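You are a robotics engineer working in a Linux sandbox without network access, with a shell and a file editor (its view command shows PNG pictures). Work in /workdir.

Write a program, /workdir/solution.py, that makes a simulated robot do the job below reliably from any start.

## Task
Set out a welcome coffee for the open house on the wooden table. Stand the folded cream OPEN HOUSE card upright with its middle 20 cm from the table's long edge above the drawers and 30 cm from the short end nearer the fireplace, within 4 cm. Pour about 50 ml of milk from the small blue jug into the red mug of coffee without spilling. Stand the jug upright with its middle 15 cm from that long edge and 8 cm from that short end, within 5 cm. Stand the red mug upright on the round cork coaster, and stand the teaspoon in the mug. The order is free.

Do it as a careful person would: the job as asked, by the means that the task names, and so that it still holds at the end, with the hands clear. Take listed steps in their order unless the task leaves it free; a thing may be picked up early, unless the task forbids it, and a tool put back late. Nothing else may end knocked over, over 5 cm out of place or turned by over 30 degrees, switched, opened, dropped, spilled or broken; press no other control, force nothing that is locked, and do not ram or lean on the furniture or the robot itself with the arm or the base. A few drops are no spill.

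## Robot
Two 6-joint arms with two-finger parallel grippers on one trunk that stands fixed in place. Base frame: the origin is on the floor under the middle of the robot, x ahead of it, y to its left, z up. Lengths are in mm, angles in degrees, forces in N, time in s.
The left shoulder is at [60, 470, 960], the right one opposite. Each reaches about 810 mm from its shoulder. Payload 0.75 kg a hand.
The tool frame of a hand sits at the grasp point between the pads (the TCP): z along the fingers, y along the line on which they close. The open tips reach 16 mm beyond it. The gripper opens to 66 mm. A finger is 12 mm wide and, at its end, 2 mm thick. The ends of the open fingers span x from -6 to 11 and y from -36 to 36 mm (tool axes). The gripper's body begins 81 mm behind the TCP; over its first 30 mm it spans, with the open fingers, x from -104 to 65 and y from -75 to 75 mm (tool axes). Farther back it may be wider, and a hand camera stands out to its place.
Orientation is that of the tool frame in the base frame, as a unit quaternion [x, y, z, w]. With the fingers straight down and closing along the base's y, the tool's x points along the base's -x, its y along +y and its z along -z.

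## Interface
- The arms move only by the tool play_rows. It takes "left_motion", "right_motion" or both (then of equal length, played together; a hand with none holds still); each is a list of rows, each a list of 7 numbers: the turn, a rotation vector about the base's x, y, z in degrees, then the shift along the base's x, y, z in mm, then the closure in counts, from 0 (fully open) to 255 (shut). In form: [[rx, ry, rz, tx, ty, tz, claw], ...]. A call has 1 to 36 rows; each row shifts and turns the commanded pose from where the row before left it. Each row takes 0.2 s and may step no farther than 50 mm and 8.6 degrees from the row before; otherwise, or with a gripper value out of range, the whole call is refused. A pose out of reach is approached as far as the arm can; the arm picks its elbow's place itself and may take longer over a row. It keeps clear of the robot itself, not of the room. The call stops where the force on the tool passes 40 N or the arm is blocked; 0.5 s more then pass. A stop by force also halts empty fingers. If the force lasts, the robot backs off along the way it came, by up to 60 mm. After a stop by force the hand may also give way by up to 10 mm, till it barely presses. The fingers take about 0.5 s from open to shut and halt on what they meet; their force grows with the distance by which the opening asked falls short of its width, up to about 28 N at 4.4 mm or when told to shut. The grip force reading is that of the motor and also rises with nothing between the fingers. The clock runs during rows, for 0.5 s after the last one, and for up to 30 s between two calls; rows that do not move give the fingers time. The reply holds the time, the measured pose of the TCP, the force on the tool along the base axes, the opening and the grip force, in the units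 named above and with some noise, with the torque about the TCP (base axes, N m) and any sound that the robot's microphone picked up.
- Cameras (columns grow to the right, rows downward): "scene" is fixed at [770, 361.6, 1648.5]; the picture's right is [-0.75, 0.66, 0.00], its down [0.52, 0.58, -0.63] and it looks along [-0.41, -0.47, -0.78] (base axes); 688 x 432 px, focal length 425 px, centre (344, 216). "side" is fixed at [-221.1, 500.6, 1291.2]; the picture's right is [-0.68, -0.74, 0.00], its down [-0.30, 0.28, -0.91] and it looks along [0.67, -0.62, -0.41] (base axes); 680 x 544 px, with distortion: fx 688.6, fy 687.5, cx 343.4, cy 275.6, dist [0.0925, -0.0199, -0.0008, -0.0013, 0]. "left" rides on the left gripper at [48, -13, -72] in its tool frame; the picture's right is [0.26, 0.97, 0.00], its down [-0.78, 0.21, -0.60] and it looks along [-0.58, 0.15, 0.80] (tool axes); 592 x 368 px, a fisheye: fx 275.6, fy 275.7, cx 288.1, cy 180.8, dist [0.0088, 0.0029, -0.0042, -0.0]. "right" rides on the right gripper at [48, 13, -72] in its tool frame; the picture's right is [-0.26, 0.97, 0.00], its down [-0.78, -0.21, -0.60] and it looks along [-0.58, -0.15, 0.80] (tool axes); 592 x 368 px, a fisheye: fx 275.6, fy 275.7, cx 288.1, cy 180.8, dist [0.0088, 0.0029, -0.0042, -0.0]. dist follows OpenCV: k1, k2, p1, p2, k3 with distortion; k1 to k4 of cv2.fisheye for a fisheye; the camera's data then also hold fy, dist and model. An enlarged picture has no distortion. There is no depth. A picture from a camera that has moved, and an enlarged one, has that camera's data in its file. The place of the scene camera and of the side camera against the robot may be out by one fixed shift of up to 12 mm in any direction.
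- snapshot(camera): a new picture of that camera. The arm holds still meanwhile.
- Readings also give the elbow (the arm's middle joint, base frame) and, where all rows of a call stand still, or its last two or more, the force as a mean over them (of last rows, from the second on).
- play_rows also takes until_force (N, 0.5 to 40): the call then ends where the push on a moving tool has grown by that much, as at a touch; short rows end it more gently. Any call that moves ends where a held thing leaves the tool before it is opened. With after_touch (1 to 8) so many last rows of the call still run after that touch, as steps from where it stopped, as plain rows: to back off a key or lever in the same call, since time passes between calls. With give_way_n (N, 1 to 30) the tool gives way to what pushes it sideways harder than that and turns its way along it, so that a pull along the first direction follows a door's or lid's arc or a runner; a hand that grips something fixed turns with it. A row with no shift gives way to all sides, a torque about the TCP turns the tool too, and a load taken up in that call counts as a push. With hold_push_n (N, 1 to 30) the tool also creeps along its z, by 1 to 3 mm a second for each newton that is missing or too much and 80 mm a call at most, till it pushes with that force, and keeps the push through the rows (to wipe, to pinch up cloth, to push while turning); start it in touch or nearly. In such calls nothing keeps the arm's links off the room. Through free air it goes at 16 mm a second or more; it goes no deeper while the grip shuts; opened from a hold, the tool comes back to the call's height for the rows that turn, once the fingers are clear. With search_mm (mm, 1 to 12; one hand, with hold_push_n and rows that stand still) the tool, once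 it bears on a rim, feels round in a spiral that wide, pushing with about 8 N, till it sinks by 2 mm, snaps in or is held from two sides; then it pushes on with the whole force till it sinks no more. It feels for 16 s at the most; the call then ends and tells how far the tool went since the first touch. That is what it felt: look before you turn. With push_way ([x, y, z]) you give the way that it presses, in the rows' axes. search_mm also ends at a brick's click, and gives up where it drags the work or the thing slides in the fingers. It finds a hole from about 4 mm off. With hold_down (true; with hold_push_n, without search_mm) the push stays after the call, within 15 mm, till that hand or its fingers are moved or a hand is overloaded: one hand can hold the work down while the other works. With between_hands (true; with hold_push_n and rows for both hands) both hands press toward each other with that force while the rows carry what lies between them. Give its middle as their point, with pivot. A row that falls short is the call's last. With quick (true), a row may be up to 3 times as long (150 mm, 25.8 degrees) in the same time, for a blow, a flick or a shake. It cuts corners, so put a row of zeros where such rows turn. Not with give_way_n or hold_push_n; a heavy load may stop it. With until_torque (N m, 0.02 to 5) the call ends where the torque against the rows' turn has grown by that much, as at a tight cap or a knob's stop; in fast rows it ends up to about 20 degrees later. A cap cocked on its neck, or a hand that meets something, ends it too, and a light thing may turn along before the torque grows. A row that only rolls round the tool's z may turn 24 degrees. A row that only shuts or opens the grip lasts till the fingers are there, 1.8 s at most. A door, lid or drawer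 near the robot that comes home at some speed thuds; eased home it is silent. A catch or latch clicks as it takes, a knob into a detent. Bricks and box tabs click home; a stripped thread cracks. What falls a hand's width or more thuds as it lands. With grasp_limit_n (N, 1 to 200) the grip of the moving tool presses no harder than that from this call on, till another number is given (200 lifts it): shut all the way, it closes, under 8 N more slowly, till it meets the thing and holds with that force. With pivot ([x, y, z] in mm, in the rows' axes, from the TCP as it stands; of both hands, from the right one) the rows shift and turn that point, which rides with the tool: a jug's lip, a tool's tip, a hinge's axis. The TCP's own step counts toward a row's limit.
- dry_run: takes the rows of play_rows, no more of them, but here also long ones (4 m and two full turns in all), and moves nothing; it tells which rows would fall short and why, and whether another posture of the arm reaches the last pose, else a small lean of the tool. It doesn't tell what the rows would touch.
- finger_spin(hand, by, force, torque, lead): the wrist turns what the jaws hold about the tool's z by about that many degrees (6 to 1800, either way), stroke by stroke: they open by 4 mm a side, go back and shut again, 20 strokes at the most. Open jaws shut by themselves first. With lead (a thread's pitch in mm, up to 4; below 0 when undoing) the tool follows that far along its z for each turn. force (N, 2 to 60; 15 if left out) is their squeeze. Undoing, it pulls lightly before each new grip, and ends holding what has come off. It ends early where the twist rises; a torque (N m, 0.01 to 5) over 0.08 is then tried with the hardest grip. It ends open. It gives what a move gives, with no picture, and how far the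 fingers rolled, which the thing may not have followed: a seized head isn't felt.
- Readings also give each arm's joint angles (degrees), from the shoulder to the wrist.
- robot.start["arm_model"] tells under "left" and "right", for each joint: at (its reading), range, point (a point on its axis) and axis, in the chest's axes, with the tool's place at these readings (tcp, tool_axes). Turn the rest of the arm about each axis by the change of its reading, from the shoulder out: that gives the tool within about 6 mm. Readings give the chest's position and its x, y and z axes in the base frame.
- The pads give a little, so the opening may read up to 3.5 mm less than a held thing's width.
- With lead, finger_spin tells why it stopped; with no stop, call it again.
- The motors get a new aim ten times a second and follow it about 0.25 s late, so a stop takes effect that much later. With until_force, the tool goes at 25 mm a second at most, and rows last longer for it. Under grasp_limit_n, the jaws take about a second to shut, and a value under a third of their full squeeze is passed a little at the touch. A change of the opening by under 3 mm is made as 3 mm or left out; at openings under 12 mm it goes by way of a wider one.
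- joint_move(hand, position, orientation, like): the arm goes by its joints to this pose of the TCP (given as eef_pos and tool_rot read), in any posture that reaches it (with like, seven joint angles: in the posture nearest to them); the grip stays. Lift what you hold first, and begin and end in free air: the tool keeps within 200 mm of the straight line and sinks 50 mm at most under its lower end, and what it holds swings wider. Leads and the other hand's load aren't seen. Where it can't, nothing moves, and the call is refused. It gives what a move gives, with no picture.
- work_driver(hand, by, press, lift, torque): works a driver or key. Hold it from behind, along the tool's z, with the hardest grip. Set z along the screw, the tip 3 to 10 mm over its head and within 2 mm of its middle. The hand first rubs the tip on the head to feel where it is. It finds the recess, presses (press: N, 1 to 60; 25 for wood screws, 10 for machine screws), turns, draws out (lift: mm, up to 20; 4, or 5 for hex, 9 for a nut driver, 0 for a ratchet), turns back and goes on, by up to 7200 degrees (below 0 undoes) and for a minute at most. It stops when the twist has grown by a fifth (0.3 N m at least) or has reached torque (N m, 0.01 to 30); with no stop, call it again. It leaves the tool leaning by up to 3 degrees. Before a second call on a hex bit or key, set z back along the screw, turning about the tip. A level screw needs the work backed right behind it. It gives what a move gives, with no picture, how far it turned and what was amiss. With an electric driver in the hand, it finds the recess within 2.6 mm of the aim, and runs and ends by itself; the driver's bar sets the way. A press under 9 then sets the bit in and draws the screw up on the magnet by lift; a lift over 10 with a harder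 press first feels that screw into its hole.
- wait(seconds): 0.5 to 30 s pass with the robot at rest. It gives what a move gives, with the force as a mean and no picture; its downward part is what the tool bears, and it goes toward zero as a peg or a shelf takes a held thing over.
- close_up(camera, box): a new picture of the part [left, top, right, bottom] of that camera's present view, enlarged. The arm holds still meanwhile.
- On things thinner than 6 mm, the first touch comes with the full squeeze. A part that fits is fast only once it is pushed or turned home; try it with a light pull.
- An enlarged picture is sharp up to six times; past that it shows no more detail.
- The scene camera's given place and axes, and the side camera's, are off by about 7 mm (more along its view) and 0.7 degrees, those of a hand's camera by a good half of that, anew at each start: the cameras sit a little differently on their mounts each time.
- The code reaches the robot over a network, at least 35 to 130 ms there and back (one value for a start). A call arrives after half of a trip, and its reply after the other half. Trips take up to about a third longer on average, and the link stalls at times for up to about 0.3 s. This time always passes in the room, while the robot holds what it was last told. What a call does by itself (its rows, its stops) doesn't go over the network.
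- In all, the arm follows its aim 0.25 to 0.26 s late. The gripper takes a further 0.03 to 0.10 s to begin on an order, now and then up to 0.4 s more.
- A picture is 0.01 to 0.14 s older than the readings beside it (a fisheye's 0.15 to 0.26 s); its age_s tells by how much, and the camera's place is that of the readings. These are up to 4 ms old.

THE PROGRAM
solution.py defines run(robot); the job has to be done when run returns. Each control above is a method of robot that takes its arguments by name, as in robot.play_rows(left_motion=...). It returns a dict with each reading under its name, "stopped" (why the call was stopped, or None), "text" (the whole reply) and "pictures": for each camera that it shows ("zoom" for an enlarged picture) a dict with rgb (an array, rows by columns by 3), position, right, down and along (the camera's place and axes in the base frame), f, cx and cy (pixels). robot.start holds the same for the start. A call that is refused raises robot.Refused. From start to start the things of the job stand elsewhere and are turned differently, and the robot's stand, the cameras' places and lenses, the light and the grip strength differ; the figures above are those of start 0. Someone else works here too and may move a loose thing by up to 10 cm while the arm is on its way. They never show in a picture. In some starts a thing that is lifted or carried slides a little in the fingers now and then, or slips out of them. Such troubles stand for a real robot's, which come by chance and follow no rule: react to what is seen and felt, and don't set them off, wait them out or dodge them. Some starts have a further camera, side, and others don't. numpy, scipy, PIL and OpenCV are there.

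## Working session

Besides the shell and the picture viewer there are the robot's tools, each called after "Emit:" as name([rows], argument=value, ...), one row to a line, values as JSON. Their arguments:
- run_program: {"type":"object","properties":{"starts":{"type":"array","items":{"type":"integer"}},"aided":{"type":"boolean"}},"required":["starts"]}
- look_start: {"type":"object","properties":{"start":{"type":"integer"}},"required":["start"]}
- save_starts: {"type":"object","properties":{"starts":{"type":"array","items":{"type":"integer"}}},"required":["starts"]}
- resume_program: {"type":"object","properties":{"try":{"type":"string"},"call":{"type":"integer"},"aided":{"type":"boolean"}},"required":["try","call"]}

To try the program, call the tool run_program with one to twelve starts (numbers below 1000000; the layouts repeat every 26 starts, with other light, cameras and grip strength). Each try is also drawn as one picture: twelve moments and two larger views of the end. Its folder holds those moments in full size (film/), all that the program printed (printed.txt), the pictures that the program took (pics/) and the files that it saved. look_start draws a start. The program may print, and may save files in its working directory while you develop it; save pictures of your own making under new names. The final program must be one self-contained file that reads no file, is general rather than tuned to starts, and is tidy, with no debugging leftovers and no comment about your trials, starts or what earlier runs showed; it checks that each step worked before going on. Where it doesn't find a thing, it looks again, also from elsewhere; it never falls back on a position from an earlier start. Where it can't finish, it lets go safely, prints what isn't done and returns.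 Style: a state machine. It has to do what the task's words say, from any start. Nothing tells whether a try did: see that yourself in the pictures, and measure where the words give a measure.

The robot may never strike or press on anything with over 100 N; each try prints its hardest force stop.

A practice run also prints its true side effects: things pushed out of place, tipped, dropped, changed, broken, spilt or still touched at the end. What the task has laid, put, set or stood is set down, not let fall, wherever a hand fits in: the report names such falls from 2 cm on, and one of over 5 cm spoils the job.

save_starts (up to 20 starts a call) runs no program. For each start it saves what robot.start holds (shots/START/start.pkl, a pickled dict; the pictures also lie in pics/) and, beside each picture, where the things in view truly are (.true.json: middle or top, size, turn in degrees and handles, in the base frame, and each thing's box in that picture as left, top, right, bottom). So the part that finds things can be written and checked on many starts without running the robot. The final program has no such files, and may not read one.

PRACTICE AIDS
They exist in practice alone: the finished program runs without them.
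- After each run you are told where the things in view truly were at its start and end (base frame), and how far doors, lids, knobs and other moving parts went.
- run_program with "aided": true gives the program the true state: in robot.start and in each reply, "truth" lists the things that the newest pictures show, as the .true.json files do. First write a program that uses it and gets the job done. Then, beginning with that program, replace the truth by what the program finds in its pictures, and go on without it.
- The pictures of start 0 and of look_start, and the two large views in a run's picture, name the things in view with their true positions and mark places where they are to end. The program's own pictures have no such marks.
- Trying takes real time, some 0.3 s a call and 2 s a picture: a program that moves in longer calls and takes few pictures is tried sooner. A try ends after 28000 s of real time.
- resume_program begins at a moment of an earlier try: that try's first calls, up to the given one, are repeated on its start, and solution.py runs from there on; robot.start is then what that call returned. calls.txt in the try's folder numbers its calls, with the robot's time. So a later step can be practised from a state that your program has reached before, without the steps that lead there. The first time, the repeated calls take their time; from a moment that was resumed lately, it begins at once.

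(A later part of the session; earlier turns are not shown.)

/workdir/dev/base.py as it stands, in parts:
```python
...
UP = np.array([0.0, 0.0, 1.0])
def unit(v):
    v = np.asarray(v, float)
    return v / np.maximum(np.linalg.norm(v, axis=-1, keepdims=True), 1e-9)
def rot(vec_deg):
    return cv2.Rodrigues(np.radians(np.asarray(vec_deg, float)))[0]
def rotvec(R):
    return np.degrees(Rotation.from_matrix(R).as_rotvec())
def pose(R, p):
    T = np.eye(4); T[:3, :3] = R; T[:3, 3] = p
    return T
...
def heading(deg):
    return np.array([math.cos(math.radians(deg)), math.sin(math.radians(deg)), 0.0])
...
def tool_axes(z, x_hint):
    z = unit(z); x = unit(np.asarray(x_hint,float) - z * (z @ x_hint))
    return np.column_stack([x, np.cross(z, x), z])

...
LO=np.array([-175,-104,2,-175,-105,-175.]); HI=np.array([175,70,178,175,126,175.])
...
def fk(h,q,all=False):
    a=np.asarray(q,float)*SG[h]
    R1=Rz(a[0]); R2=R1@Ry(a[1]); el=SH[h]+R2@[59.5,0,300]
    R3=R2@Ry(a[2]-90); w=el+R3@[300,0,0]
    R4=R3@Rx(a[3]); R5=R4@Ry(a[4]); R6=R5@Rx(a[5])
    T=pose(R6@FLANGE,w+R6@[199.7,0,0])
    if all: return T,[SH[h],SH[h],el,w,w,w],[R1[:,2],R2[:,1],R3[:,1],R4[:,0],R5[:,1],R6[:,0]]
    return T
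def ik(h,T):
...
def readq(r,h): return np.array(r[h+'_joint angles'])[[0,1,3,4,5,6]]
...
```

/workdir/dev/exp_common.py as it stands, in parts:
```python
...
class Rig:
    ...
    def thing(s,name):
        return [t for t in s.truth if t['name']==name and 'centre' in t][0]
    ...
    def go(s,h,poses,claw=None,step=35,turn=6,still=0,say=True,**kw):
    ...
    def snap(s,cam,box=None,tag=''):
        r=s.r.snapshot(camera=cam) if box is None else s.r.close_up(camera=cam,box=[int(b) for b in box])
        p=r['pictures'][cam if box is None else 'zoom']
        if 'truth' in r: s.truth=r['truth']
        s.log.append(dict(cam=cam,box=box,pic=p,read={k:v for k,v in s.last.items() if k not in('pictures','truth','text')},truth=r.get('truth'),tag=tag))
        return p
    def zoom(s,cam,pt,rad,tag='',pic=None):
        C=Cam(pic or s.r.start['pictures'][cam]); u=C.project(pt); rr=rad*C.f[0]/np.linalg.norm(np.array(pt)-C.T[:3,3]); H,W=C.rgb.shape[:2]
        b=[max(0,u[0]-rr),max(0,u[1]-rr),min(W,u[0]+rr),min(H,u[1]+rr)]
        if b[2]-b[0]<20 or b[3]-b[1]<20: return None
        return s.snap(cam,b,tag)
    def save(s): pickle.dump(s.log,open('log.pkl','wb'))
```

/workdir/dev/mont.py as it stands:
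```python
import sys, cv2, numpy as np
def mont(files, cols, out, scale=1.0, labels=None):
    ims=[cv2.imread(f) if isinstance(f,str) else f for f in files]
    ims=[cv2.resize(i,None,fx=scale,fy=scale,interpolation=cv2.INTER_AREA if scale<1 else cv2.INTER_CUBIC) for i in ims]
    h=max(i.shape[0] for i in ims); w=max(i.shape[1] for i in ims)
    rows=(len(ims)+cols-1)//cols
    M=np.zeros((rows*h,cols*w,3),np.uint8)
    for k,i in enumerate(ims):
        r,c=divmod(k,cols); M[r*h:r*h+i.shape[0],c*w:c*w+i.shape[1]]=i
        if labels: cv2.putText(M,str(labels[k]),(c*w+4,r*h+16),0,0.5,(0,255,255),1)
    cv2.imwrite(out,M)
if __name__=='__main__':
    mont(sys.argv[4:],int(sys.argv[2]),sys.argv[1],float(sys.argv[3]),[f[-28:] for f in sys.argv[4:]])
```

Emit:
run_program(starts=[22,15], aided=true)

```text
start 22: the program ran to its end; ended at 41 s after 38 calls; force stops 0; side effects: none; picture: runs/004_start22/film.png
truly, at the start (base frame, mm): open house sign middle [560.0, 47.0, 788.0], turned -157.0 degrees; milk jug middle [314.0, 233.0, 810.0], turned 73.0 degrees; mug middle [414.0, 107.0, 807.0], turned 59.0 degrees; coaster top [488.0, 233.0, 766.0], turned 45.0 degrees; teaspoon middle [467.0, 339.0, 767.0], turned 135.0 degrees; coffee mug top [405.0, 91.0, 767.0], turned 59.0 degrees; coaster middle [488.0, 233.0, 763.0], turned 45.0 degrees; sign-in sheet middle [639.0, 413.0, 763.0], its own corners [[464.0, 391.0, 763.0], [616.0, 238.0, 764.0], [814.0, 435.0, 764.0], [661.0, 588.0, 764.0]], 100% lying open; clipboard middle [650.0, 424.0, 769.0], turned 45.0 degrees
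truly, at the end (base frame, mm): open house sign middle [560.0, 47.0, 788.0], turned -157.0 degrees; milk jug middle [314.0, 233.0, 810.0], turned 73.0 degrees; mug middle [414.0, 107.0, 807.0], turned 59.0 degrees; coaster top [488.0, 233.0, 766.0], turned 45.0 degrees; teaspoon middle [467.0, 339.0, 767.0], turned 135.0 degrees; coffee mug top [405.0, 91.0, 767.0], turned 59.0 degrees; coaster middle [488.0, 233.0, 763.0], turned 45.0 degrees; visitor card middle [735.0, 184.0, 760.0], its own corners [[664.0, 202.0, 760.0], [753.0, 112.0, 760.0], [807.0, 166.0, 760.0], [717.0, 256.0, 760.0]], 100% lying open; sign-in sheet middle [639.0, 413.0, 763.0], its own corners [[464.0, 391.0, 763.0], [616.0, 238.0, 764.0], [814.0, 435.0, 764.0], [661.0, 588.0, 764.0]], 100% lying open; clipboard middle [650.0, 424.0, 769.0], turned 45.0 degrees; left table drawer middle [708.0, 71.0, 654.0], slid to 0.0 (shut 0.0, open 330.0)
truly, parts that move: left table drawer slides from 0 (shut) to 330 (open) mm: 0 at the start, 0 to 0 on the way, 0 at the end; red zero key slides from 0 (shut) to 6 (open) mm: -0 at the start, -0 to -0 on the way, -0 at the end
 183. 1013.] err [-1.7  4.  -0.2] [-0.4  0.5  0.6] F [-16.5, 13.5, -7.2] w 66.0 0.2 q [36.7 22.9 67.3  0.6 90.1 -2.8]
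t=4.2 left cmd [ 438.  183. 1013.] err [-1.1  2.4  0.4] [-0.4  0.4  0.4] F [-15.7, 12.3, -6.9] w 66.0 0.1 q [36.8 23.2 66.7  0.5 90.3 -2.8]
t=5.9 left cmd [438. 183. 913.] err [-1.5  1.6  4.5] [-0.6  0.1  0.5] F [3.0, -2.4, 6.4] w 66.0 0.1 q [36.9 25.8 81.   0.5 72.9 -2.8]
t=7.2 left cmd [438. 183. 913.] err [-1.6  1.8  3.8] [-0.5  0.   0.5] F [2.7, -1.3, 5.4] w 66.0 0.0 q [36.9 25.8 81.1  0.5 72.9 -2.8]
t=9.2 left cmd [438. 183. 913.] err [-2.7  3.  -0.9] [-0.4  0.3  0.4] F [-23.8, 18.2, -4.1] w 66.0 0.0 q [ 37.3  45.8  50.5  -0.5 108.7  -2.5]
t=10.6 left cmd [438. 183. 913.] err [-2.6  2.8 -0.8] [-0.5  0.2  0.3] F [-20.1, 16.0, -3.3] w 66.0 0.2 q [ 37.3  45.9  50.4  -0.5 108.7  -2.5]
t=14.8 left cmd [438. 183. 913.] err [ -2.8   1.  -13.9] [1.2 2.9 0.2] F [18.5, -13.8, 1.1] w 66.0 0.0 q [ 37.   29.1  79.3   0.8  74.7 -93.1]
t=16.1 left cmd [438. 183. 913.] err [ -3.    1.2 -13.9] [1.2 2.9 0.2] F [16.7, -12.8, -0.6] w 66.0 0.0 q [ 37.   29.   79.4   0.8  74.7 -93.1]
t=23.4 left cmd [438. 183. 913.] err [ -4.    3.4 -13.8] [ 1.9  1.  -0.3] F [0.3, -0.4, -5.0] w 66.0 0.1 q [37.6 27.9 81.3 -0.9 72.9 87.5]
t=24.7 left cmd [438. 183. 913.] err [ -3.9   3.2 -13.3] [ 1.9  1.  -0.3] F [1.0, 0.2, -5.7] w 66.0 0.1 q [37.6 27.9 81.2 -0.9 72.9 87.5]
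t=29.2 left cmd [438. 183. 913.] err [ -3.6   0.  -12.3] [ 0.5  1.2 -0.5] F [13.5, -11.3, -3.1] w 66.0 0.1 q [ 36.6  12.8 110.2   4.5  28.5  -7.3]
t=30.5 left cmd [438. 183. 913.] err [ -3.7   0.2 -12.4] [ 0.5  1.2 -0.5] F [11.8, -10.8, -3.2] w 66.0 0.0 q [ 36.5  12.8 110.2   4.5  28.5  -7.3]
t=32.8 left cmd [438. 183. 913.] err [-3.1  2.8 -0.6] [-0.3  0.2  0.1] F [-15.0, 12.8, -3.4] w 66.0 0.1 q [37.  26.  81.8  0.4 72.3 -3.1]
t=34.1 left cmd [438. 183. 913.] err [-2.9  2.5 -0.4] [-0.4  0.3  0.1] F [-13.3, 11.5, -1.7] w 66.0 0.0 q [37.  26.  81.7  0.4 72.3 -3.1]
t=35.7 left cmd [ 438.  183. 1013.] err [ -1.6   0.4 -19.7] [1.1 2.  0. ] F [-2.9, 2.0, -9.7] w 66.0 0.1 q [37.1 25.1 67.5  0.4 89.7 -3. ]
t=37.0 left cmd [ 438.  183. 1013.] err [ -1.1   0.3 -19. ] [1. 2. 0.] F [-0.9, 0.6, -8.5] w 66.0 0.1 q [37.1 25.1 67.4  0.4 89.7 -3. ]
t=39.1 left cmd [ 438.  183. 1013.] err [ -1.1   0.2 -18. ] [0.9 1.8 0. ] F [3.7, -4.2, -5.1] w 0.0 22.7 q [37.1 25.  67.3  0.4 89.7 -3. ]
t=41.0 left cmd [ 438.  183. 1013.] err [ -0.9   0.2 -17.3] [0.7 1.7 0. ] F [5.5, -4.6, -3.1] w 33.0 0.1 q [37.1 24.9 67.3  0.4 89.7 -3. ]

start 15: the program ran to its end; ended at 41 s after 38 calls; force stops 0; side effects: none; picture: runs/004_start15/film.png
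truly, at the start (base frame, mm): open house sign middle [549.0, 53.0, 788.0], turned 13.0 degrees; milk jug middle [310.0, 267.0, 810.0], turned 45.0 degrees; mug middle [371.0, 160.0, 807.0], turned 14.0 degrees; coaster top [453.0, 269.0, 766.0], turned 45.0 degrees; teaspoon middle [431.0, 375.0, 767.0], turned 135.0 degrees; coffee mug top [354.0, 156.0, 767.0], turned 14.0 degrees; coaster middle [453.0, 269.0, 763.0], turned 45.0 degrees; sign-in sheet middle [603.0, 448.0, 763.0], its own corners [[428.0, 426.0, 763.0], [581.0, 273.0, 764.0], [778.0, 470.0, 764.0], [626.0, 623.0, 764.0]], 100% lying open; clipboard middle [615.0, 460.0, 769.0], turned 45.0 degrees
truly, at the end (base frame, mm): open house sign middle [549.0, 53.0, 788.0], turned 13.0 degrees; milk jug middle [310.0, 267.0, 810.0], turned 45.0 degrees; mug middle [371.0, 160.0, 807.0], turned 14.0 degrees; coaster top [453.0, 269.0, 766.0], turned 45.0 degrees; teaspoon middle [431.0, 375.0, 767.0], turned 135.0 degrees; coffee mug top [354.0, 156.0, 767.0], turned 14.0 degrees; coaster middle [453.0, 269.0, 763.0], turned 45.0 degrees; visitor card middle [700.0, 219.0, 760.0], its own corners [[628.0, 237.0, 760.0], [718.0, 147.0, 760.0], [772.0, 201.0, 760.0], [682.0, 291.0, 760.0]], 100% lying open; sign-in sheet middle [603.0, 448.0, 763.0], its own corners [[428.0, 426.0, 763.0], [581.0, 273.0, 764.0], [778.0, 470.0, 764.0], [626.0, 623.0, 764.0]], 100% lying open; clipboard middle [615.0, 460.0, 769.0], turned 45.0 degrees
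truly, parts that move: left table drawer slides from 0 (shut) to 330 (open) mm: 0 at the start, 0 to 0 on the way, 0 at the end; red zero key slides from 0 (shut) to 6 (open) mm: -0 at the start, -0 to -0 on the way, -0 at the end
t=3.0 left cmd [ 403.  219. 1013.] err [-3.3  3.3 -1.4] [-0.   0.3  0.2] F [-12.9, 9.5, -6.3] w 65.9 0.0 q [36.  12.3 83.2  0.2 84.6 -3.8]
t=4.4 left cmd [ 403.  219. 1013.] err [-2.9  2.9 -1.1] [-0.2  0.2  0.2] F [-11.7, 8.2, -6.1] w 65.9 0.1 q [36.  12.4 83.1  0.2 84.6 -3.8]
t=6.0 left cmd [403. 219. 913.] err [-0.5  1.6  4.3] [-0.3 -0.2  0.2] F [3.3, -1.0, 6.2] w 65.9 0.2 q [36.  16.9 95.1  0.2 67.6 -3.9]
t=7.2 left cmd [403. 219. 913.] err [-0.8  1.7  3.9] [-0.4 -0.2  0.2] F [1.2, -1.0, 6.1] w 65.9 0.1 q [36.  16.9 95.2  0.2 67.6 -3.9]
t=9.2 left cmd [403. 219. 913.] err [-2.3  2.7 -0.1] [-0.3  0.1  0.2] F [-15.9, 12.6, -2.3] w 65.9 0.1 q [36.6 33.9 71.9 -1.1 99.1 -3.2]
t=10.5 left cmd [403. 219. 913.] err [-2.1  2.5  0. ] [-0.3  0.1  0.2] F [-14.8, 11.4, -1.3] w 65.9 0.1 q [36.6 33.9 71.8 -1.1 99.1 -3.2]
t=14.7 left cmd [403. 219. 913.] err [ -2.    0.5 -11. ] [0.9 2.4 0.1] F [13.9, -10.5, -0.4] w 65.9 0.1 q [ 36.   19.6  94.1   0.8  68.7 -94.3]
t=15.9 left cmd [403. 219. 913.] err [ -2.1   0.7 -10.9] [0.9 2.4 0.1] F [13.1, -10.5, -0.3] w 65.9 0.0 q [ 35.9  19.6  94.2   0.8  68.7 -94.3]
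t=23.1 left cmd [403. 219. 913.] err [-3.2  3.3 -9.4] [ 2.   0.9 -0.2] F [-3.6, 3.3, -5.1] w 65.9 0.1 q [36.5 18.8 95.2 -1.1 68.  86.7]
t=24.4 left cmd [403. 219. 913.] err [-3.   3.1 -9. ] [ 1.9  0.9 -0.2] F [-3.0, 2.1, -5.3] w 65.9 0.1 q [36.6 18.7 95.1 -1.1 68.  86.7]
t=28.7 left cmd [403. 219. 913.] err [-2.9  1.2 -9.7] [0.5 1.  0.2] F [11.1, -9.5, -2.5] w 65.9 0.1 q [ 35.1   4.5 121.4   5.8  25.4  -9.4]
t=30.0 left cmd [403. 219. 913.] err [-3.1  1.4 -9.7] [0.5 1.  0.2] F [10.3, -8.2, -1.9] w 65.9 0.1 q [ 35.1   4.5 121.5   5.8  25.4  -9.4]
t=32.2 left cmd [403. 219. 913.] err [-3.4  2.9 -0.7] [-0.2  0.2  0. ] F [-11.8, 9.8, -2.8] w 65.9 0.0 q [36.1 17.  96.1  0.2 67.  -4.1]
t=33.4 left cmd [403. 219. 913.] err [-3.2  2.6 -0.6] [-0.2  0.1  0. ] F [-10.8, 8.9, -2.5] w 65.9 0.0 q [36.1 17.  96.   0.2 67.  -4.1]
t=35.0 left cmd [ 403.  219. 1013.] err [ -1.9   1.2 -16.1] [0.9 1.6 0. ] F [-0.9, 1.9, -8.5] w 65.9 0.0 q [36.1 14.3 83.2  0.2 84.4 -3.9]
t=36.3 left cmd [ 403.  219. 1013.] err [ -2.    0.8 -15.5] [0.9 1.6 0. ] F [0.0, 0.6, -8.9] w 65.9 0.0 q [36.2 14.3 83.2  0.2 84.4 -3.9]
t=38.3 left cmd [ 403.  219. 1013.] err [ -2.    1.1 -14.6] [ 1.   1.6 -0.1] F [0.7, -0.8, -7.2] w 0.0 16.9 q [36.2 14.2 83.1  0.1 84.5 -3.9]
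t=40.5 left cmd [ 403.  219. 1013.] err [ -1.9   1.1 -14.2] [ 1.   1.6 -0.1] F [-3.9, 3.6, -3.0] w 33.0 0.1 q [36.2 14.2 83.   0.1 84.6 -3.9]
```

```bash
cd /workdir; ls runs/004_start22 runs/004_start22/pics | tr '\n' ' '; python3 dev/mont.py dev/m1.png 3 1.0 $(ls runs/004_start22/pics/0*_left.png | tail -10 | head -9)
```

```text
runs/004_start22: calls.txt film film.png log.pkl pics printed.txt solution.py  runs/004_start22/pics: 000_left.json 000_left.png 000_right.json 000_right.png 000_scene.json 000_scene.png 000_side.json 000_side.png 001_zoom.json 001_zoom.png 002_zoom.json 002_zoom.png 003_zoom.json 003_zoom.png 004_zoom.json 004_zoom.png 006_left.json 006_left.png 010_left.json 010_left.png 013_left.json 013_left.png 017_left.json 017_left.png 019_zoom.json 019_zoom.png 020_zoom.json 020_zoom.png 023_left.json 023_left.png 025_zoom.json 025_zoom.png 026_zoom.json 026_zoom.png 029_left.json 029_left.png 031_zoom.json 031_zoom.png 032_zoom.json 032_zoom.png 034_left.json 034_left.png 038_left.json 038_left.png 041_left.json 041_left.png 044_left.json 044_left.png 
```

View /workdir/dev/m1.png

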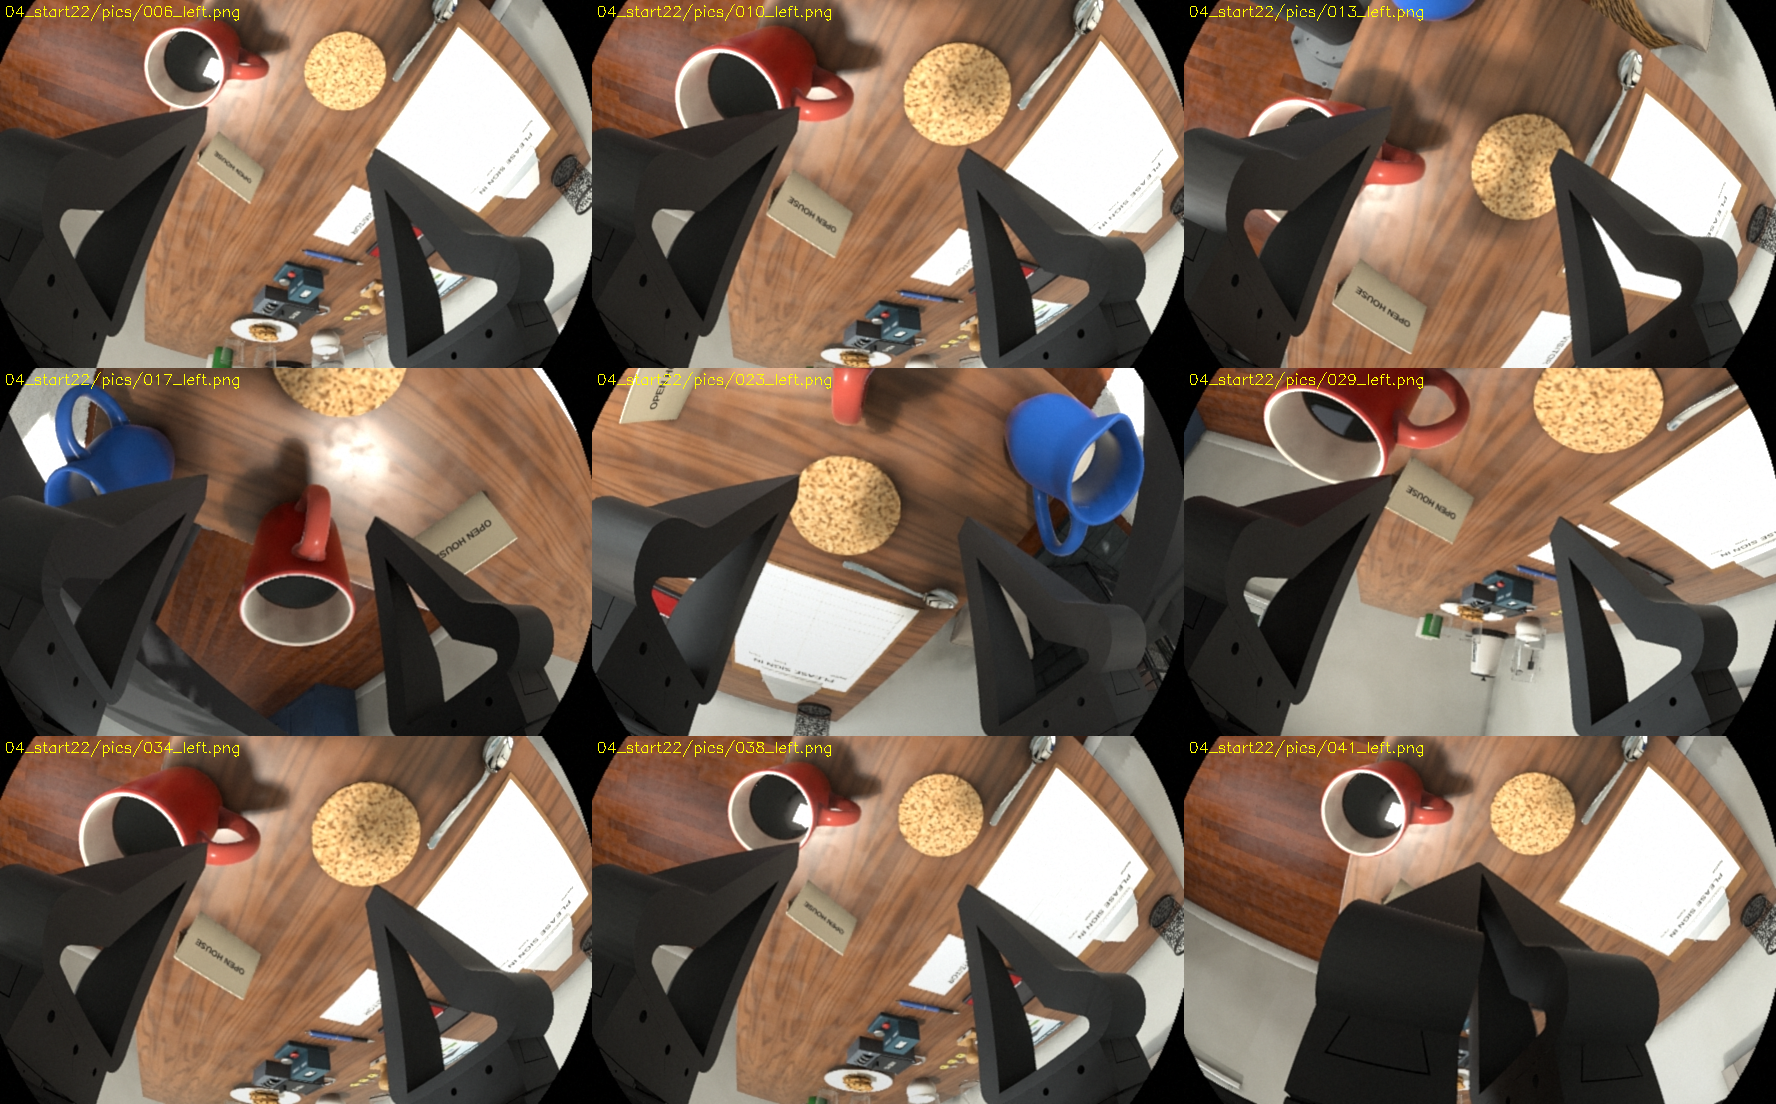

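```bash
cd /workdir; python3 - <<'E'
import sys; sys.path.insert(0,'dev')
from mont import mont
import cv2, numpy as np
fs=['runs/004_start22/pics/0%d_zoom.png'%i for i in (19,20,26)]+['runs/004_start15/pics/0%d_zoom.png'%i for i in (20,26,32)]
ims=[(255*(cv2.imread(f)/255.)**0.55).astype(np.uint8) for f in fs]
mont(ims,3,'dev/m1.png',0.8)
E
```

```text
(no output)
```

View /workdir/dev/m1.png

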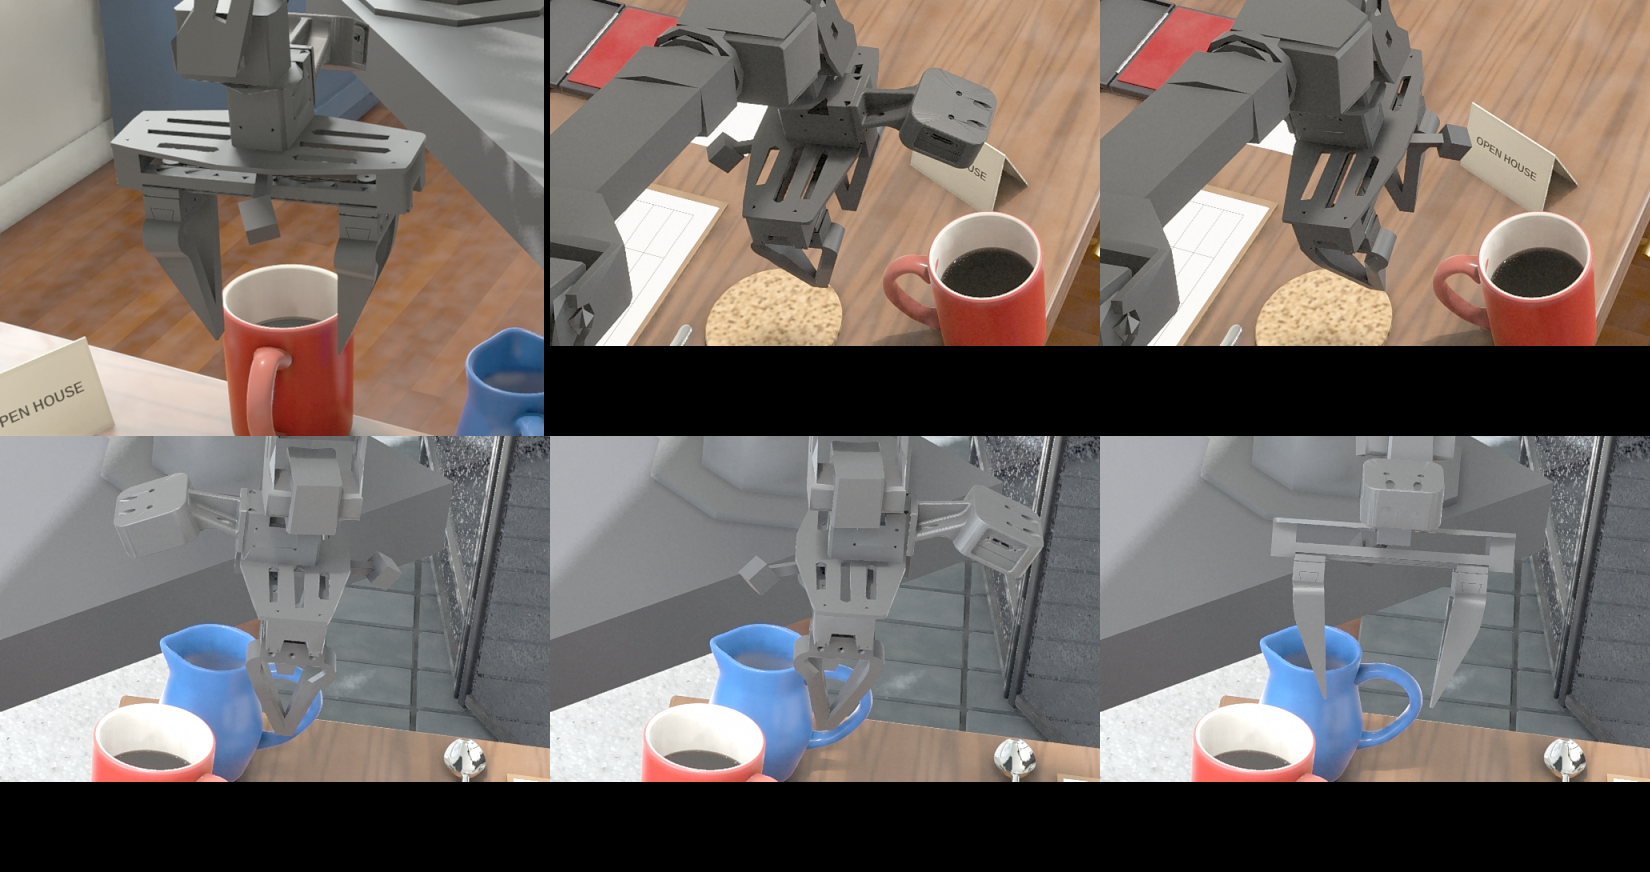

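```bash
cd /workdir; cat >> dev/exp_common.py <<'E'
    def q(s,h):
        sols=ik(h,s.cmd[h]); q0=readq(s.last,h)
        return min(sols,key=lambda q:np.abs(q-q0).sum()) if sols else q0
    def goq(s,h,q1,**kw):
        q0=s.q(h); n=max(2,int(np.abs(q1-q0).max()/3))
        path=[fk(h,q0+(q1-q0)*k/n) for k in range(1,n+1)]
        keep=[]; A=s.cmd[h]
        for k,B in enumerate(path):
            nx=path[min(k+1,n-1)]
            if k==n-1 or np.linalg.norm(nx[:3,3]-A[:3,3])>35 or np.linalg.norm(rotvec(nx[:3,:3]@A[:3,:3].T))>8: keep.append(B); A=B
        return s.go(h,keep,step=45,turn=8.5,**kw)
E
cat > dev/e2.py <<'E'
def run(robot):
    g=Rig(robot)
    for n in('milk jug','mug','open house sign','teaspoon','coaster'):
        for cam in('side','scene'):
            if cam in robot.start['pictures']: g.zoom(cam,g.thing(n)['centre'],80,n)
    mid=np.mean([g.thing(n)['centre'] for n in('milk jug','mug','coaster')],0)
    rng=np.random.default_rng(int(abs(robot.start['left_eef_pos'][0])*10))
    park={'left':np.array([-10,-10,90,0,90,0.]),'right':np.array([-10,-10,90,0,90,0.])}
    for h in park: g.goq(h,park[h],say=False)
    for h in('left','right'):
        n=0
        for tries in range(3000):
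            tilt=rng.uniform(0,50); az=rng.uniform(-180,180)
            z=rot(heading(az)*tilt)@-UP; R=tool_axes(z,heading(rng.uniform(-180,180)))
            look=R@unit([-0.4,0,0.9])
            if look[2]>-0.7: continue
            p=mid+rng.uniform(-30,30,3)-look*rng.uniform(150,260)
            if p[2]<930: continue
            T=pose(R,p); q0=g.q(h)
            sols=[q for q in ik(h,T) if q[4]>25 and (q>LO+8).all() and (q<HI-8).all() and q[2]>30]
            if not sols: continue
            q=sols[0]
            if min(fk(h,q0+(q-q0)*k/20)[2,3] for k in range(21))<925: continue
            g.goq(h,q,still=3,say=False); g.snap(h); g.log[-1]['cmd']=g.cmd[h].copy(); g.log[-1]['q0']=q0; g.log[-1]['qc']=q
            n+=1
            if n>=(12 if h=='left' else 8): break
        q0=g.q(h); up=g.cmd[h].copy(); up[2,3]+=60
        if ik(h,up): g.go(h,up,say=False)
        g.goq(h,park[h],say=False)
    g.save()
E
cat dev/base.py dev/exp_common.py dev/e2.py > solution.py
```

```text
(no output)
```

Emit:
run_program(starts=[3,4,7,11,27,37], aided=true)

```text
start 3: the program ran to its end; ended at 138 s after 59 calls; force stops 0; side effects: none; picture: runs/005_start3/film.png
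truly, at the start (base frame, mm): open house sign middle [478.0, -54.0, 788.0], turned 140.0 degrees; milk jug middle [269.0, 179.0, 810.0], turned -141.0 degrees; mug middle [380.0, 108.0, 807.0], turned -48.0 degrees; coaster top [453.0, 198.0, 766.0], turned 45.0 degrees; teaspoon middle [431.0, 304.0, 767.0], turned 135.0 degrees; coffee mug top [368.0, 121.0, 767.0], turned -48.0 degrees; coaster middle [453.0, 198.0, 763.0], turned 45.0 degrees; sign-in sheet middle [603.0, 377.0, 763.0], its own corners [[428.0, 355.0, 763.0], [581.0, 202.0, 764.0], [778.0, 399.0, 764.0], [626.0, 552.0, 764.0]], 100% lying open; clipboard middle [615.0, 389.0, 769.0], turned 45.0 degrees
truly, at the end (base frame, mm): open house sign middle [478.0, -54.0, 788.0], turned 140.0 degrees; milk jug middle [269.0, 179.0, 810.0], turned -141.0 degrees; mug middle [380.0, 108.0, 807.0], turned -48.0 degrees; coaster top [453.0, 198.0, 766.0], turned 45.0 degrees; teaspoon middle [431.0, 304.0, 767.0], turned 135.0 degrees; coffee mug top [368.0, 121.0, 767.0], turned -48.0 degrees; sign-in sheet middle [603.0, 377.0, 763.0], its own corners [[428.0, 355.0, 763.0], [581.0, 202.0, 764.0], [778.0, 399.0, 764.0], [626.0, 552.0, 764.0]], 100% lying open; clipboard middle [615.0, 389.0, 769.0], turned 45.0 degrees
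truly, parts that move: clipboard clip turns from -6 (shut) to 28 (open) degrees: -4.5 at the start, -4.5 to -4.5 on the way, -4.5 at the end; left table drawer slides from 0 (shut) to 330 (open) mm: 0 at the start, 0 to 0 on the way, 0 at the end

start 4: the program ran to its end; ended at 125 s after 58 calls; force stops 0; side effects: none; picture: runs/005_start4/film.png
truly, at the start (base frame, mm): open house sign middle [551.0, -50.0, 788.0], turned 2.0 degrees; milk jug middle [267.0, 143.0, 810.0], turned 59.0 degrees; mug middle [355.0, 35.0, 807.0], turned 49.0 degrees; coaster top [453.0, 127.0, 766.0], turned 45.0 degrees; teaspoon middle [431.0, 233.0, 767.0], turned 135.0 degrees; coffee mug top [343.0, 22.0, 767.0], turned 49.0 degrees; coaster middle [453.0, 127.0, 763.0], turned 45.0 degrees; sign-in sheet middle [603.0, 307.0, 763.0], its own corners [[428.0, 285.0, 763.0], [581.0, 132.0, 764.0], [778.0, 329.0, 764.0], [626.0, 482.0, 764.0]], 100% lying open; clipboard middle [615.0, 318.0, 769.0], turned 45.0 degrees
truly, at the end (base frame, mm): open house sign middle [551.0, -50.0, 788.0], turned 2.0 degrees; milk jug middle [267.0, 143.0, 810.0], turned 59.0 degrees; mug middle [355.0, 35.0, 807.0], turned 49.0 degrees; coaster top [453.0, 127.0, 766.0], turned 45.0 degrees; teaspoon middle [431.0, 233.0, 767.0], turned 135.0 degrees; coffee mug top [343.0, 22.0, 767.0], turned 49.0 degrees
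truly, parts that move: clipboard clip turns from -6 (shut) to 28 (open) degrees: -4.5 at the start, -4.5 to -4.5 on the way, -4.5 at the end; left table drawer slides from 0 (shut) to 330 (open) mm: 0 at the start, 0 to 0 on the way, 0 at the end

start 7: the program ran to its end; ended at 110 s after 57 calls; force stops 0; side effects: none; picture: runs/005_start7/film.png
truly, at the start (base frame, mm): open house sign middle [383.0, -368.0, 788.0], turned 159.0 degrees; milk jug middle [313.0, -42.0, 810.0], turned -3.0 degrees; mug middle [314.0, -205.0, 807.0], turned -102.0 degrees; coaster top [460.0, -180.0, 766.0], turned 0.0 degrees; teaspoon middle [520.0, -90.0, 767.0], turned 90.0 degrees; coffee mug top [318.0, -187.0, 767.0], turned -102.0 degrees; coaster middle [460.0, -180.0, 763.0], turned 0.0 degrees
truly, at the end (base frame, mm): open house sign middle [383.0, -368.0, 788.0], turned 159.0 degrees; milk jug middle [313.0, -42.0, 810.0], turned -3.0 degrees; mug middle [314.0, -205.0, 807.0], turned -102.0 degrees; coaster top [460.0, -180.0, 766.0], turned 0.0 degrees; teaspoon middle [520.0, -90.0, 767.0], turned 90.0 degrees; coffee mug top [318.0, -187.0, 767.0], turned -102.0 degrees; red zero key middle [569.0, -559.0, 783.0], slid to -0.0 (shut 0.0, open 6.0); count key middle [569.0, -592.0, 783.0], slid to -0.0 (shut 0.0, open 6.0); tens wheel middle [611.0, -572.0, 792.0], turned to -0.0 degrees (shut -10.0, open 334.0); ones wheel middle [611.0, -587.0, 792.0], turned to -0.0 degrees (shut -10.0, open 334.0); visitor counter middle [592.0, -580.0, 785.0], turned 0.0 degrees; left number wheel middle [579.0, -681.0, 790.0], turned to 0.0 degrees (shut 0.0, open 360.0); middle number wheel middle [579.0, -700.0, 790.0], turned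 to 0.0 degrees (shut 0.0, open 360.0); right number wheel middle [579.0, -719.0, 790.0], turned to 0.0 degrees (shut 0.0, open 360.0); pen middle [630.0, -495.0, 765.0], turned 4.0 degrees; visitor card middle [600.0, -390.0, 760.0], its own corners [[562.0, -327.0, 760.0], [562.0, -454.0, 760.0], [638.0, -454.0, 760.0], [638.0, -327.0, 760.0]], 100% lying open
truly, parts that move: count key slides from 0 (shut) to 6 (open) mm: -0 at the start, -0 to -0 on the way, -0 at the end; key box lid turns from 0 (shut) to 110 (open) degrees: -0 at the start, -0 to -0 on the way, -0 at the end; red zero key slides from 0 (shut) to 6 (open) mm: -0 at the start, -0 to -0 on the way, -0 at the end; tens wheel turns from -10 (shut) to 334 (open) degrees: -0 at the start, -0 to -0 on the way, -0 at the end; ones wheel turns from -10 (shut) to 334 (open) degrees: -0 at the start, -0 to -0 on the way, -0 at the end; left number wheel turns from 0 (shut) to 360 (open) degrees: 0 at the start, 0 to 0 on the way, 0 at the end; middle number wheel turns from 0 (shut) to 360 (open) degrees: 0 at the start, 0 to 0 on the way, 0 at the end; right number wheel turns from 0 (shut) to 360 (open) degrees: 0 at the start, 0 to 0 on the way, 0 at the end

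start 11: the program ran to its end; ended at 124 s after 58 calls; force stops 0; side effects: none; picture: runs/005_start11/film.png
truly, at the start (base frame, mm): open house sign middle [323.0, -362.0, 788.0], turned -177.0 degrees; milk jug middle [356.0, -56.0, 810.0], turned 14.0 degrees; mug middle [341.0, -188.0, 807.0], turned -107.0 degrees; coaster top [460.0, -180.0, 766.0], turned 0.0 degrees; teaspoon middle [520.0, -90.0, 767.0], turned 90.0 degrees; coffee mug top [346.0, -171.0, 767.0], turned -107.0 degrees; coaster middle [460.0, -180.0, 763.0], turned 0.0 degrees
truly, at the end (base frame, mm): open house sign middle [323.0, -362.0, 788.0], turned -177.0 degrees; milk jug middle [356.0, -56.0, 810.0], turned 14.0 degrees; mug middle [341.0, -188.0, 807.0], turned -107.0 degrees; coaster top [460.0, -180.0, 766.0], turned 0.0 degrees; teaspoon middle [520.0, -90.0, 767.0], turned 90.0 degrees; coffee mug top [346.0, -171.0, 767.0], turned -107.0 degrees; red zero key middle [569.0, -559.0, 783.0], slid to -0.0 (shut 0.0, open 6.0); count key middle [569.0, -592.0, 783.0], slid to -0.0 (shut 0.0, open 6.0); tens wheel middle [611.0, -572.0, 792.0], turned to -0.0 degrees (shut -10.0, open 334.0); ones wheel middle [611.0, -587.0, 792.0], turned to -0.0 degrees (shut -10.0, open 334.0); visitor counter middle [592.0, -580.0, 785.0], turned 0.0 degrees; left number wheel middle [579.0, -681.0, 790.0], turned to 0.0 degrees (shut 0.0, open 360.0); middle number wheel middle [579.0, -700.0, 790.0], turned to 0.0 degrees (shut 0.0, open 360.0); pen middle [630.0, -495.0, 765.0], turned 4.0 degrees; right number wheel middle [579.0, -719.0, 790.0], turned to 0.0 degrees (shut 0.0, open 360.0); visitor card middle [600.0, -390.0, 760.0], its own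 corners [[562.0, -327.0, 760.0], [562.0, -454.0, 760.0], [638.0, -454.0, 760.0], [638.0, -327.0, 760.0]], 100% lying open
truly, parts that move: left number wheel turns from 0 (shut) to 360 (open) degrees: 0 at the start, 0 to 0 on the way, 0 at the end; middle number wheel turns from 0 (shut) to 360 (open) degrees: 0 at the start, 0 to 0 on the way, 0 at the end; right number wheel turns from 0 (shut) to 360 (open) degrees: 0 at the start, 0 to 0 on the way, 0 at the end; key box lid turns from 0 (shut) to 110 (open) degrees: -0 at the start, -0 to -0 on the way, -0 at the end; count key slides from 0 (shut) to 6 (open) mm: -0 at the start, -0 to -0 on the way, -0 at the end; clipboard clip turns from -6 (shut) to 28 (open) degrees: -4.5 at the start, -4.5 to -4.5 on the way, -4.5 at the end; red zero key slides from 0 (shut) to 6 (open) mm: -0 at the start, -0 to -0 on the way, -0 at the end; tens wheel turns from -10 (shut) to 334 (open) degrees: -0 at the start, -0 to -0 on the way, -0 at the end

start 27: the program ran to its end; ended at 137 s after 59 calls; force stops 0; side effects: none; picture: runs/005_start27/film.png
truly, at the start (base frame, mm): open house sign middle [521.0, -9.0, 788.0], turned -14.0 degrees; milk jug middle [257.0, 185.0, 810.0], turned 131.0 degrees; mug middle [388.0, 71.0, 807.0], turned 53.0 degrees; coaster top [453.0, 198.0, 766.0], turned 45.0 degrees; teaspoon middle [431.0, 304.0, 767.0], turned 135.0 degrees; coffee mug top [378.0, 57.0, 767.0], turned 53.0 degrees; coaster middle [453.0, 198.0, 763.0], turned 45.0 degrees; sign-in sheet middle [603.0, 377.0, 763.0], its own corners [[428.0, 355.0, 763.0], [581.0, 202.0, 764.0], [778.0, 399.0, 764.0], [626.0, 552.0, 764.0]], 100% lying open; clipboard middle [615.0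, 389.0, 769.0], turned 45.0 degrees
truly, at the end (base frame, mm): open house sign middle [521.0, -9.0, 788.0], turned -14.0 degrees; milk jug middle [257.0, 185.0, 810.0], turned 131.0 degrees; mug middle [388.0, 71.0, 807.0], turned 53.0 degrees; coaster top [453.0, 198.0, 766.0], turned 45.0 degrees; teaspoon middle [431.0, 304.0, 767.0], turned 135.0 degrees; coffee mug top [378.0, 57.0, 767.0], turned 53.0 degrees; sign-in sheet middle [603.0, 377.0, 763.0], its own corners [[428.0, 355.0, 763.0], [581.0, 202.0, 764.0], [778.0, 399.0, 764.0], [626.0, 552.0, 764.0]], 100% lying open; clipboard middle [615.0, 389.0, 769.0], turned 45.0 degrees
truly, parts that move: clipboard clip turns from -6 (shut) to 28 (open) degrees: -4.5 at the start, -4.5 to -4.5 on the way, -4.5 at the end; left table drawer slides from 0 (shut) to 330 (open) mm: 0 at the start, 0 to 0 on the way, 0 at the end; red zero key slides from 0 (shut) to 6 (open) mm: -0 at the start, -0 to -0 on the way, -0 at the end; count key slides from 0 (shut) to 6 (open) mm: -0 at the start, -0 to -0 on the way, -0 at the end; tens wheel turns from -10 (shut) to 334 (open) degrees: -0 at the start, -0 to -0 on the way, -0 at the end

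start 37: the program ran to its end; ended at 124 s after 59 calls; force stops 0; side effects: none; picture: runs/005_start37/film.png
truly, at the start (base frame, mm): open house sign middle [323.0, -362.0, 788.0], turned -177.0 degrees; milk jug middle [356.0, -56.0, 810.0], turned 13.0 degrees; mug middle [341.0, -188.0, 807.0], turned -107.0 degrees; coaster top [460.0, -180.0, 766.0], turned 0.0 degrees; teaspoon middle [520.0, -90.0, 767.0], turned 90.0 degrees; coaster middle [460.0, -180.0, 763.0], turned 0.0 degrees; visitor card middle [600.0, -390.0, 760.0], its own corners [[562.0, -327.0, 760.0], [562.0, -454.0, 760.0], [638.0, -454.0, 760.0], [638.0, -327.0, 760.0]], 100% lying open; red zero key middle [569.0, -559.0, 783.0], slid to -0.0 (shut 0.0, open 6.0); count key middle [569.0, -592.0, 783.0], slid to -0.0 (shut 0.0, open 6.0); pen middle [630.0, -495.0, 765.0], turned 4.0 degrees
truly, at the end (base frame, mm): open house sign middle [323.0, -362.0, 788.0], turned -177.0 degrees; milk jug middle [356.0, -56.0, 810.0], turned 13.0 degrees; mug middle [341.0, -188.0, 807.0], turned -107.0 degrees; coaster top [460.0, -180.0, 766.0], turned 0.0 degrees; teaspoon middle [520.0, -90.0, 767.0], turned 90.0 degrees; coffee mug top [346.0, -171.0, 767.0], turned -107.0 degrees; red zero key middle [569.0, -559.0, 783.0], slid to -0.0 (shut 0.0, open 6.0); count key middle [569.0, -592.0, 783.0], slid to -0.0 (shut 0.0, open 6.0); tens wheel middle [611.0, -572.0, 792.0], turned to -0.0 degrees (shut -10.0, open 334.0); ones wheel middle [611.0, -587.0, 792.0], turned to -0.0 degrees (shut -10.0, open 334.0); visitor counter middle [592.0, -580.0, 785.0], turned 0.0 degrees; left number wheel middle [579.0, -681.0, 790.0], turned to 0.0 degrees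 (shut 0.0, open 360.0); middle number wheel middle [579.0, -700.0, 790.0], turned to 0.0 degrees (shut 0.0, open 360.0); right number wheel middle [579.0, -719.0, 790.0], turned to 0.0 degrees (shut 0.0, open 360.0); pen middle [630.0, -495.0, 765.0], turned 4.0 degrees; visitor card middle [600.0, -390.0, 760.0], its own corners [[562.0, -327.0, 760.0], [562.0, -454.0, 760.0], [638.0, -454.0, 760.0], [638.0, -327.0, 760.0]], 100% lying open
truly, parts that move: red zero key slides from 0 (shut) to 6 (open) mm: -0 at the start, -0 to -0 on the way, -0 at the end; count key slides from 0 (shut) to 6 (open) mm: -0 at the start, -0 to -0 on the way, -0 at the end; ones wheel turns from -10 (shut) to 334 (open) degrees: -0 at the start, -0 to -0 on the way, -0 at the end; left number wheel turns from 0 (shut) to 360 (open) degrees: 0 at the start, 0 to 0 on the way, 0 at the end; middle number wheel turns from 0 (shut) to 360 (open) degrees: 0 at the start, 0 to 0 on the way, 0 at the end; right number wheel turns from 0 (shut) to 360 (open) degrees: 0 at the start, 0 to 0 on the way, 0 at the end; key box lid turns from 0 (shut) to 110 (open) degrees: -0 at the start, -0 to -0 on the way, -0 at the end; clipboard clip turns from -6 (shut) to 28 (open) degrees: -4.5 at the start, -4.5 to -4.5 on the way, -4.5 at the end
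```

```bash
ls /workdir/runs
```

```text
003_start2
004_start15
004_start22
005_start11
005_start27
005_start3
005_start37
005_start4
005_start7
```

```bash
cd /workdir; cat > dev/data.py <<'E'
import pickle, glob, json, numpy as np
def load(d): return pickle.load(open(d+'/log.pkl','rb'))
def truth0(start):
    th={}
    for f in glob.glob(f'/workdir/shots/{start%26}/pics/*.true.json'):
        for t in json.load(open(f))['things']:
            th[t['name'] if 'centre' in t else t['name']+' top']=t
    return th
E
python3 - <<'E'
import sys; sys.path.insert(0,'dev')
from mont import mont
from data import *
ims=[]
for d,tags in(('005_start3',('milk jug','mug')),('005_start4',('milk jug','mug','teaspoon')),('005_start27',('teaspoon',))):
    for e in load('runs/'+d):
        if e['cam']=='side' and e['tag'] in tags: ims.append(e['pic']['rgb'][:,:,::-1].copy())
mont(ims,3,'dev/m1.png',0.8)
E
```

```text
(no output)
```

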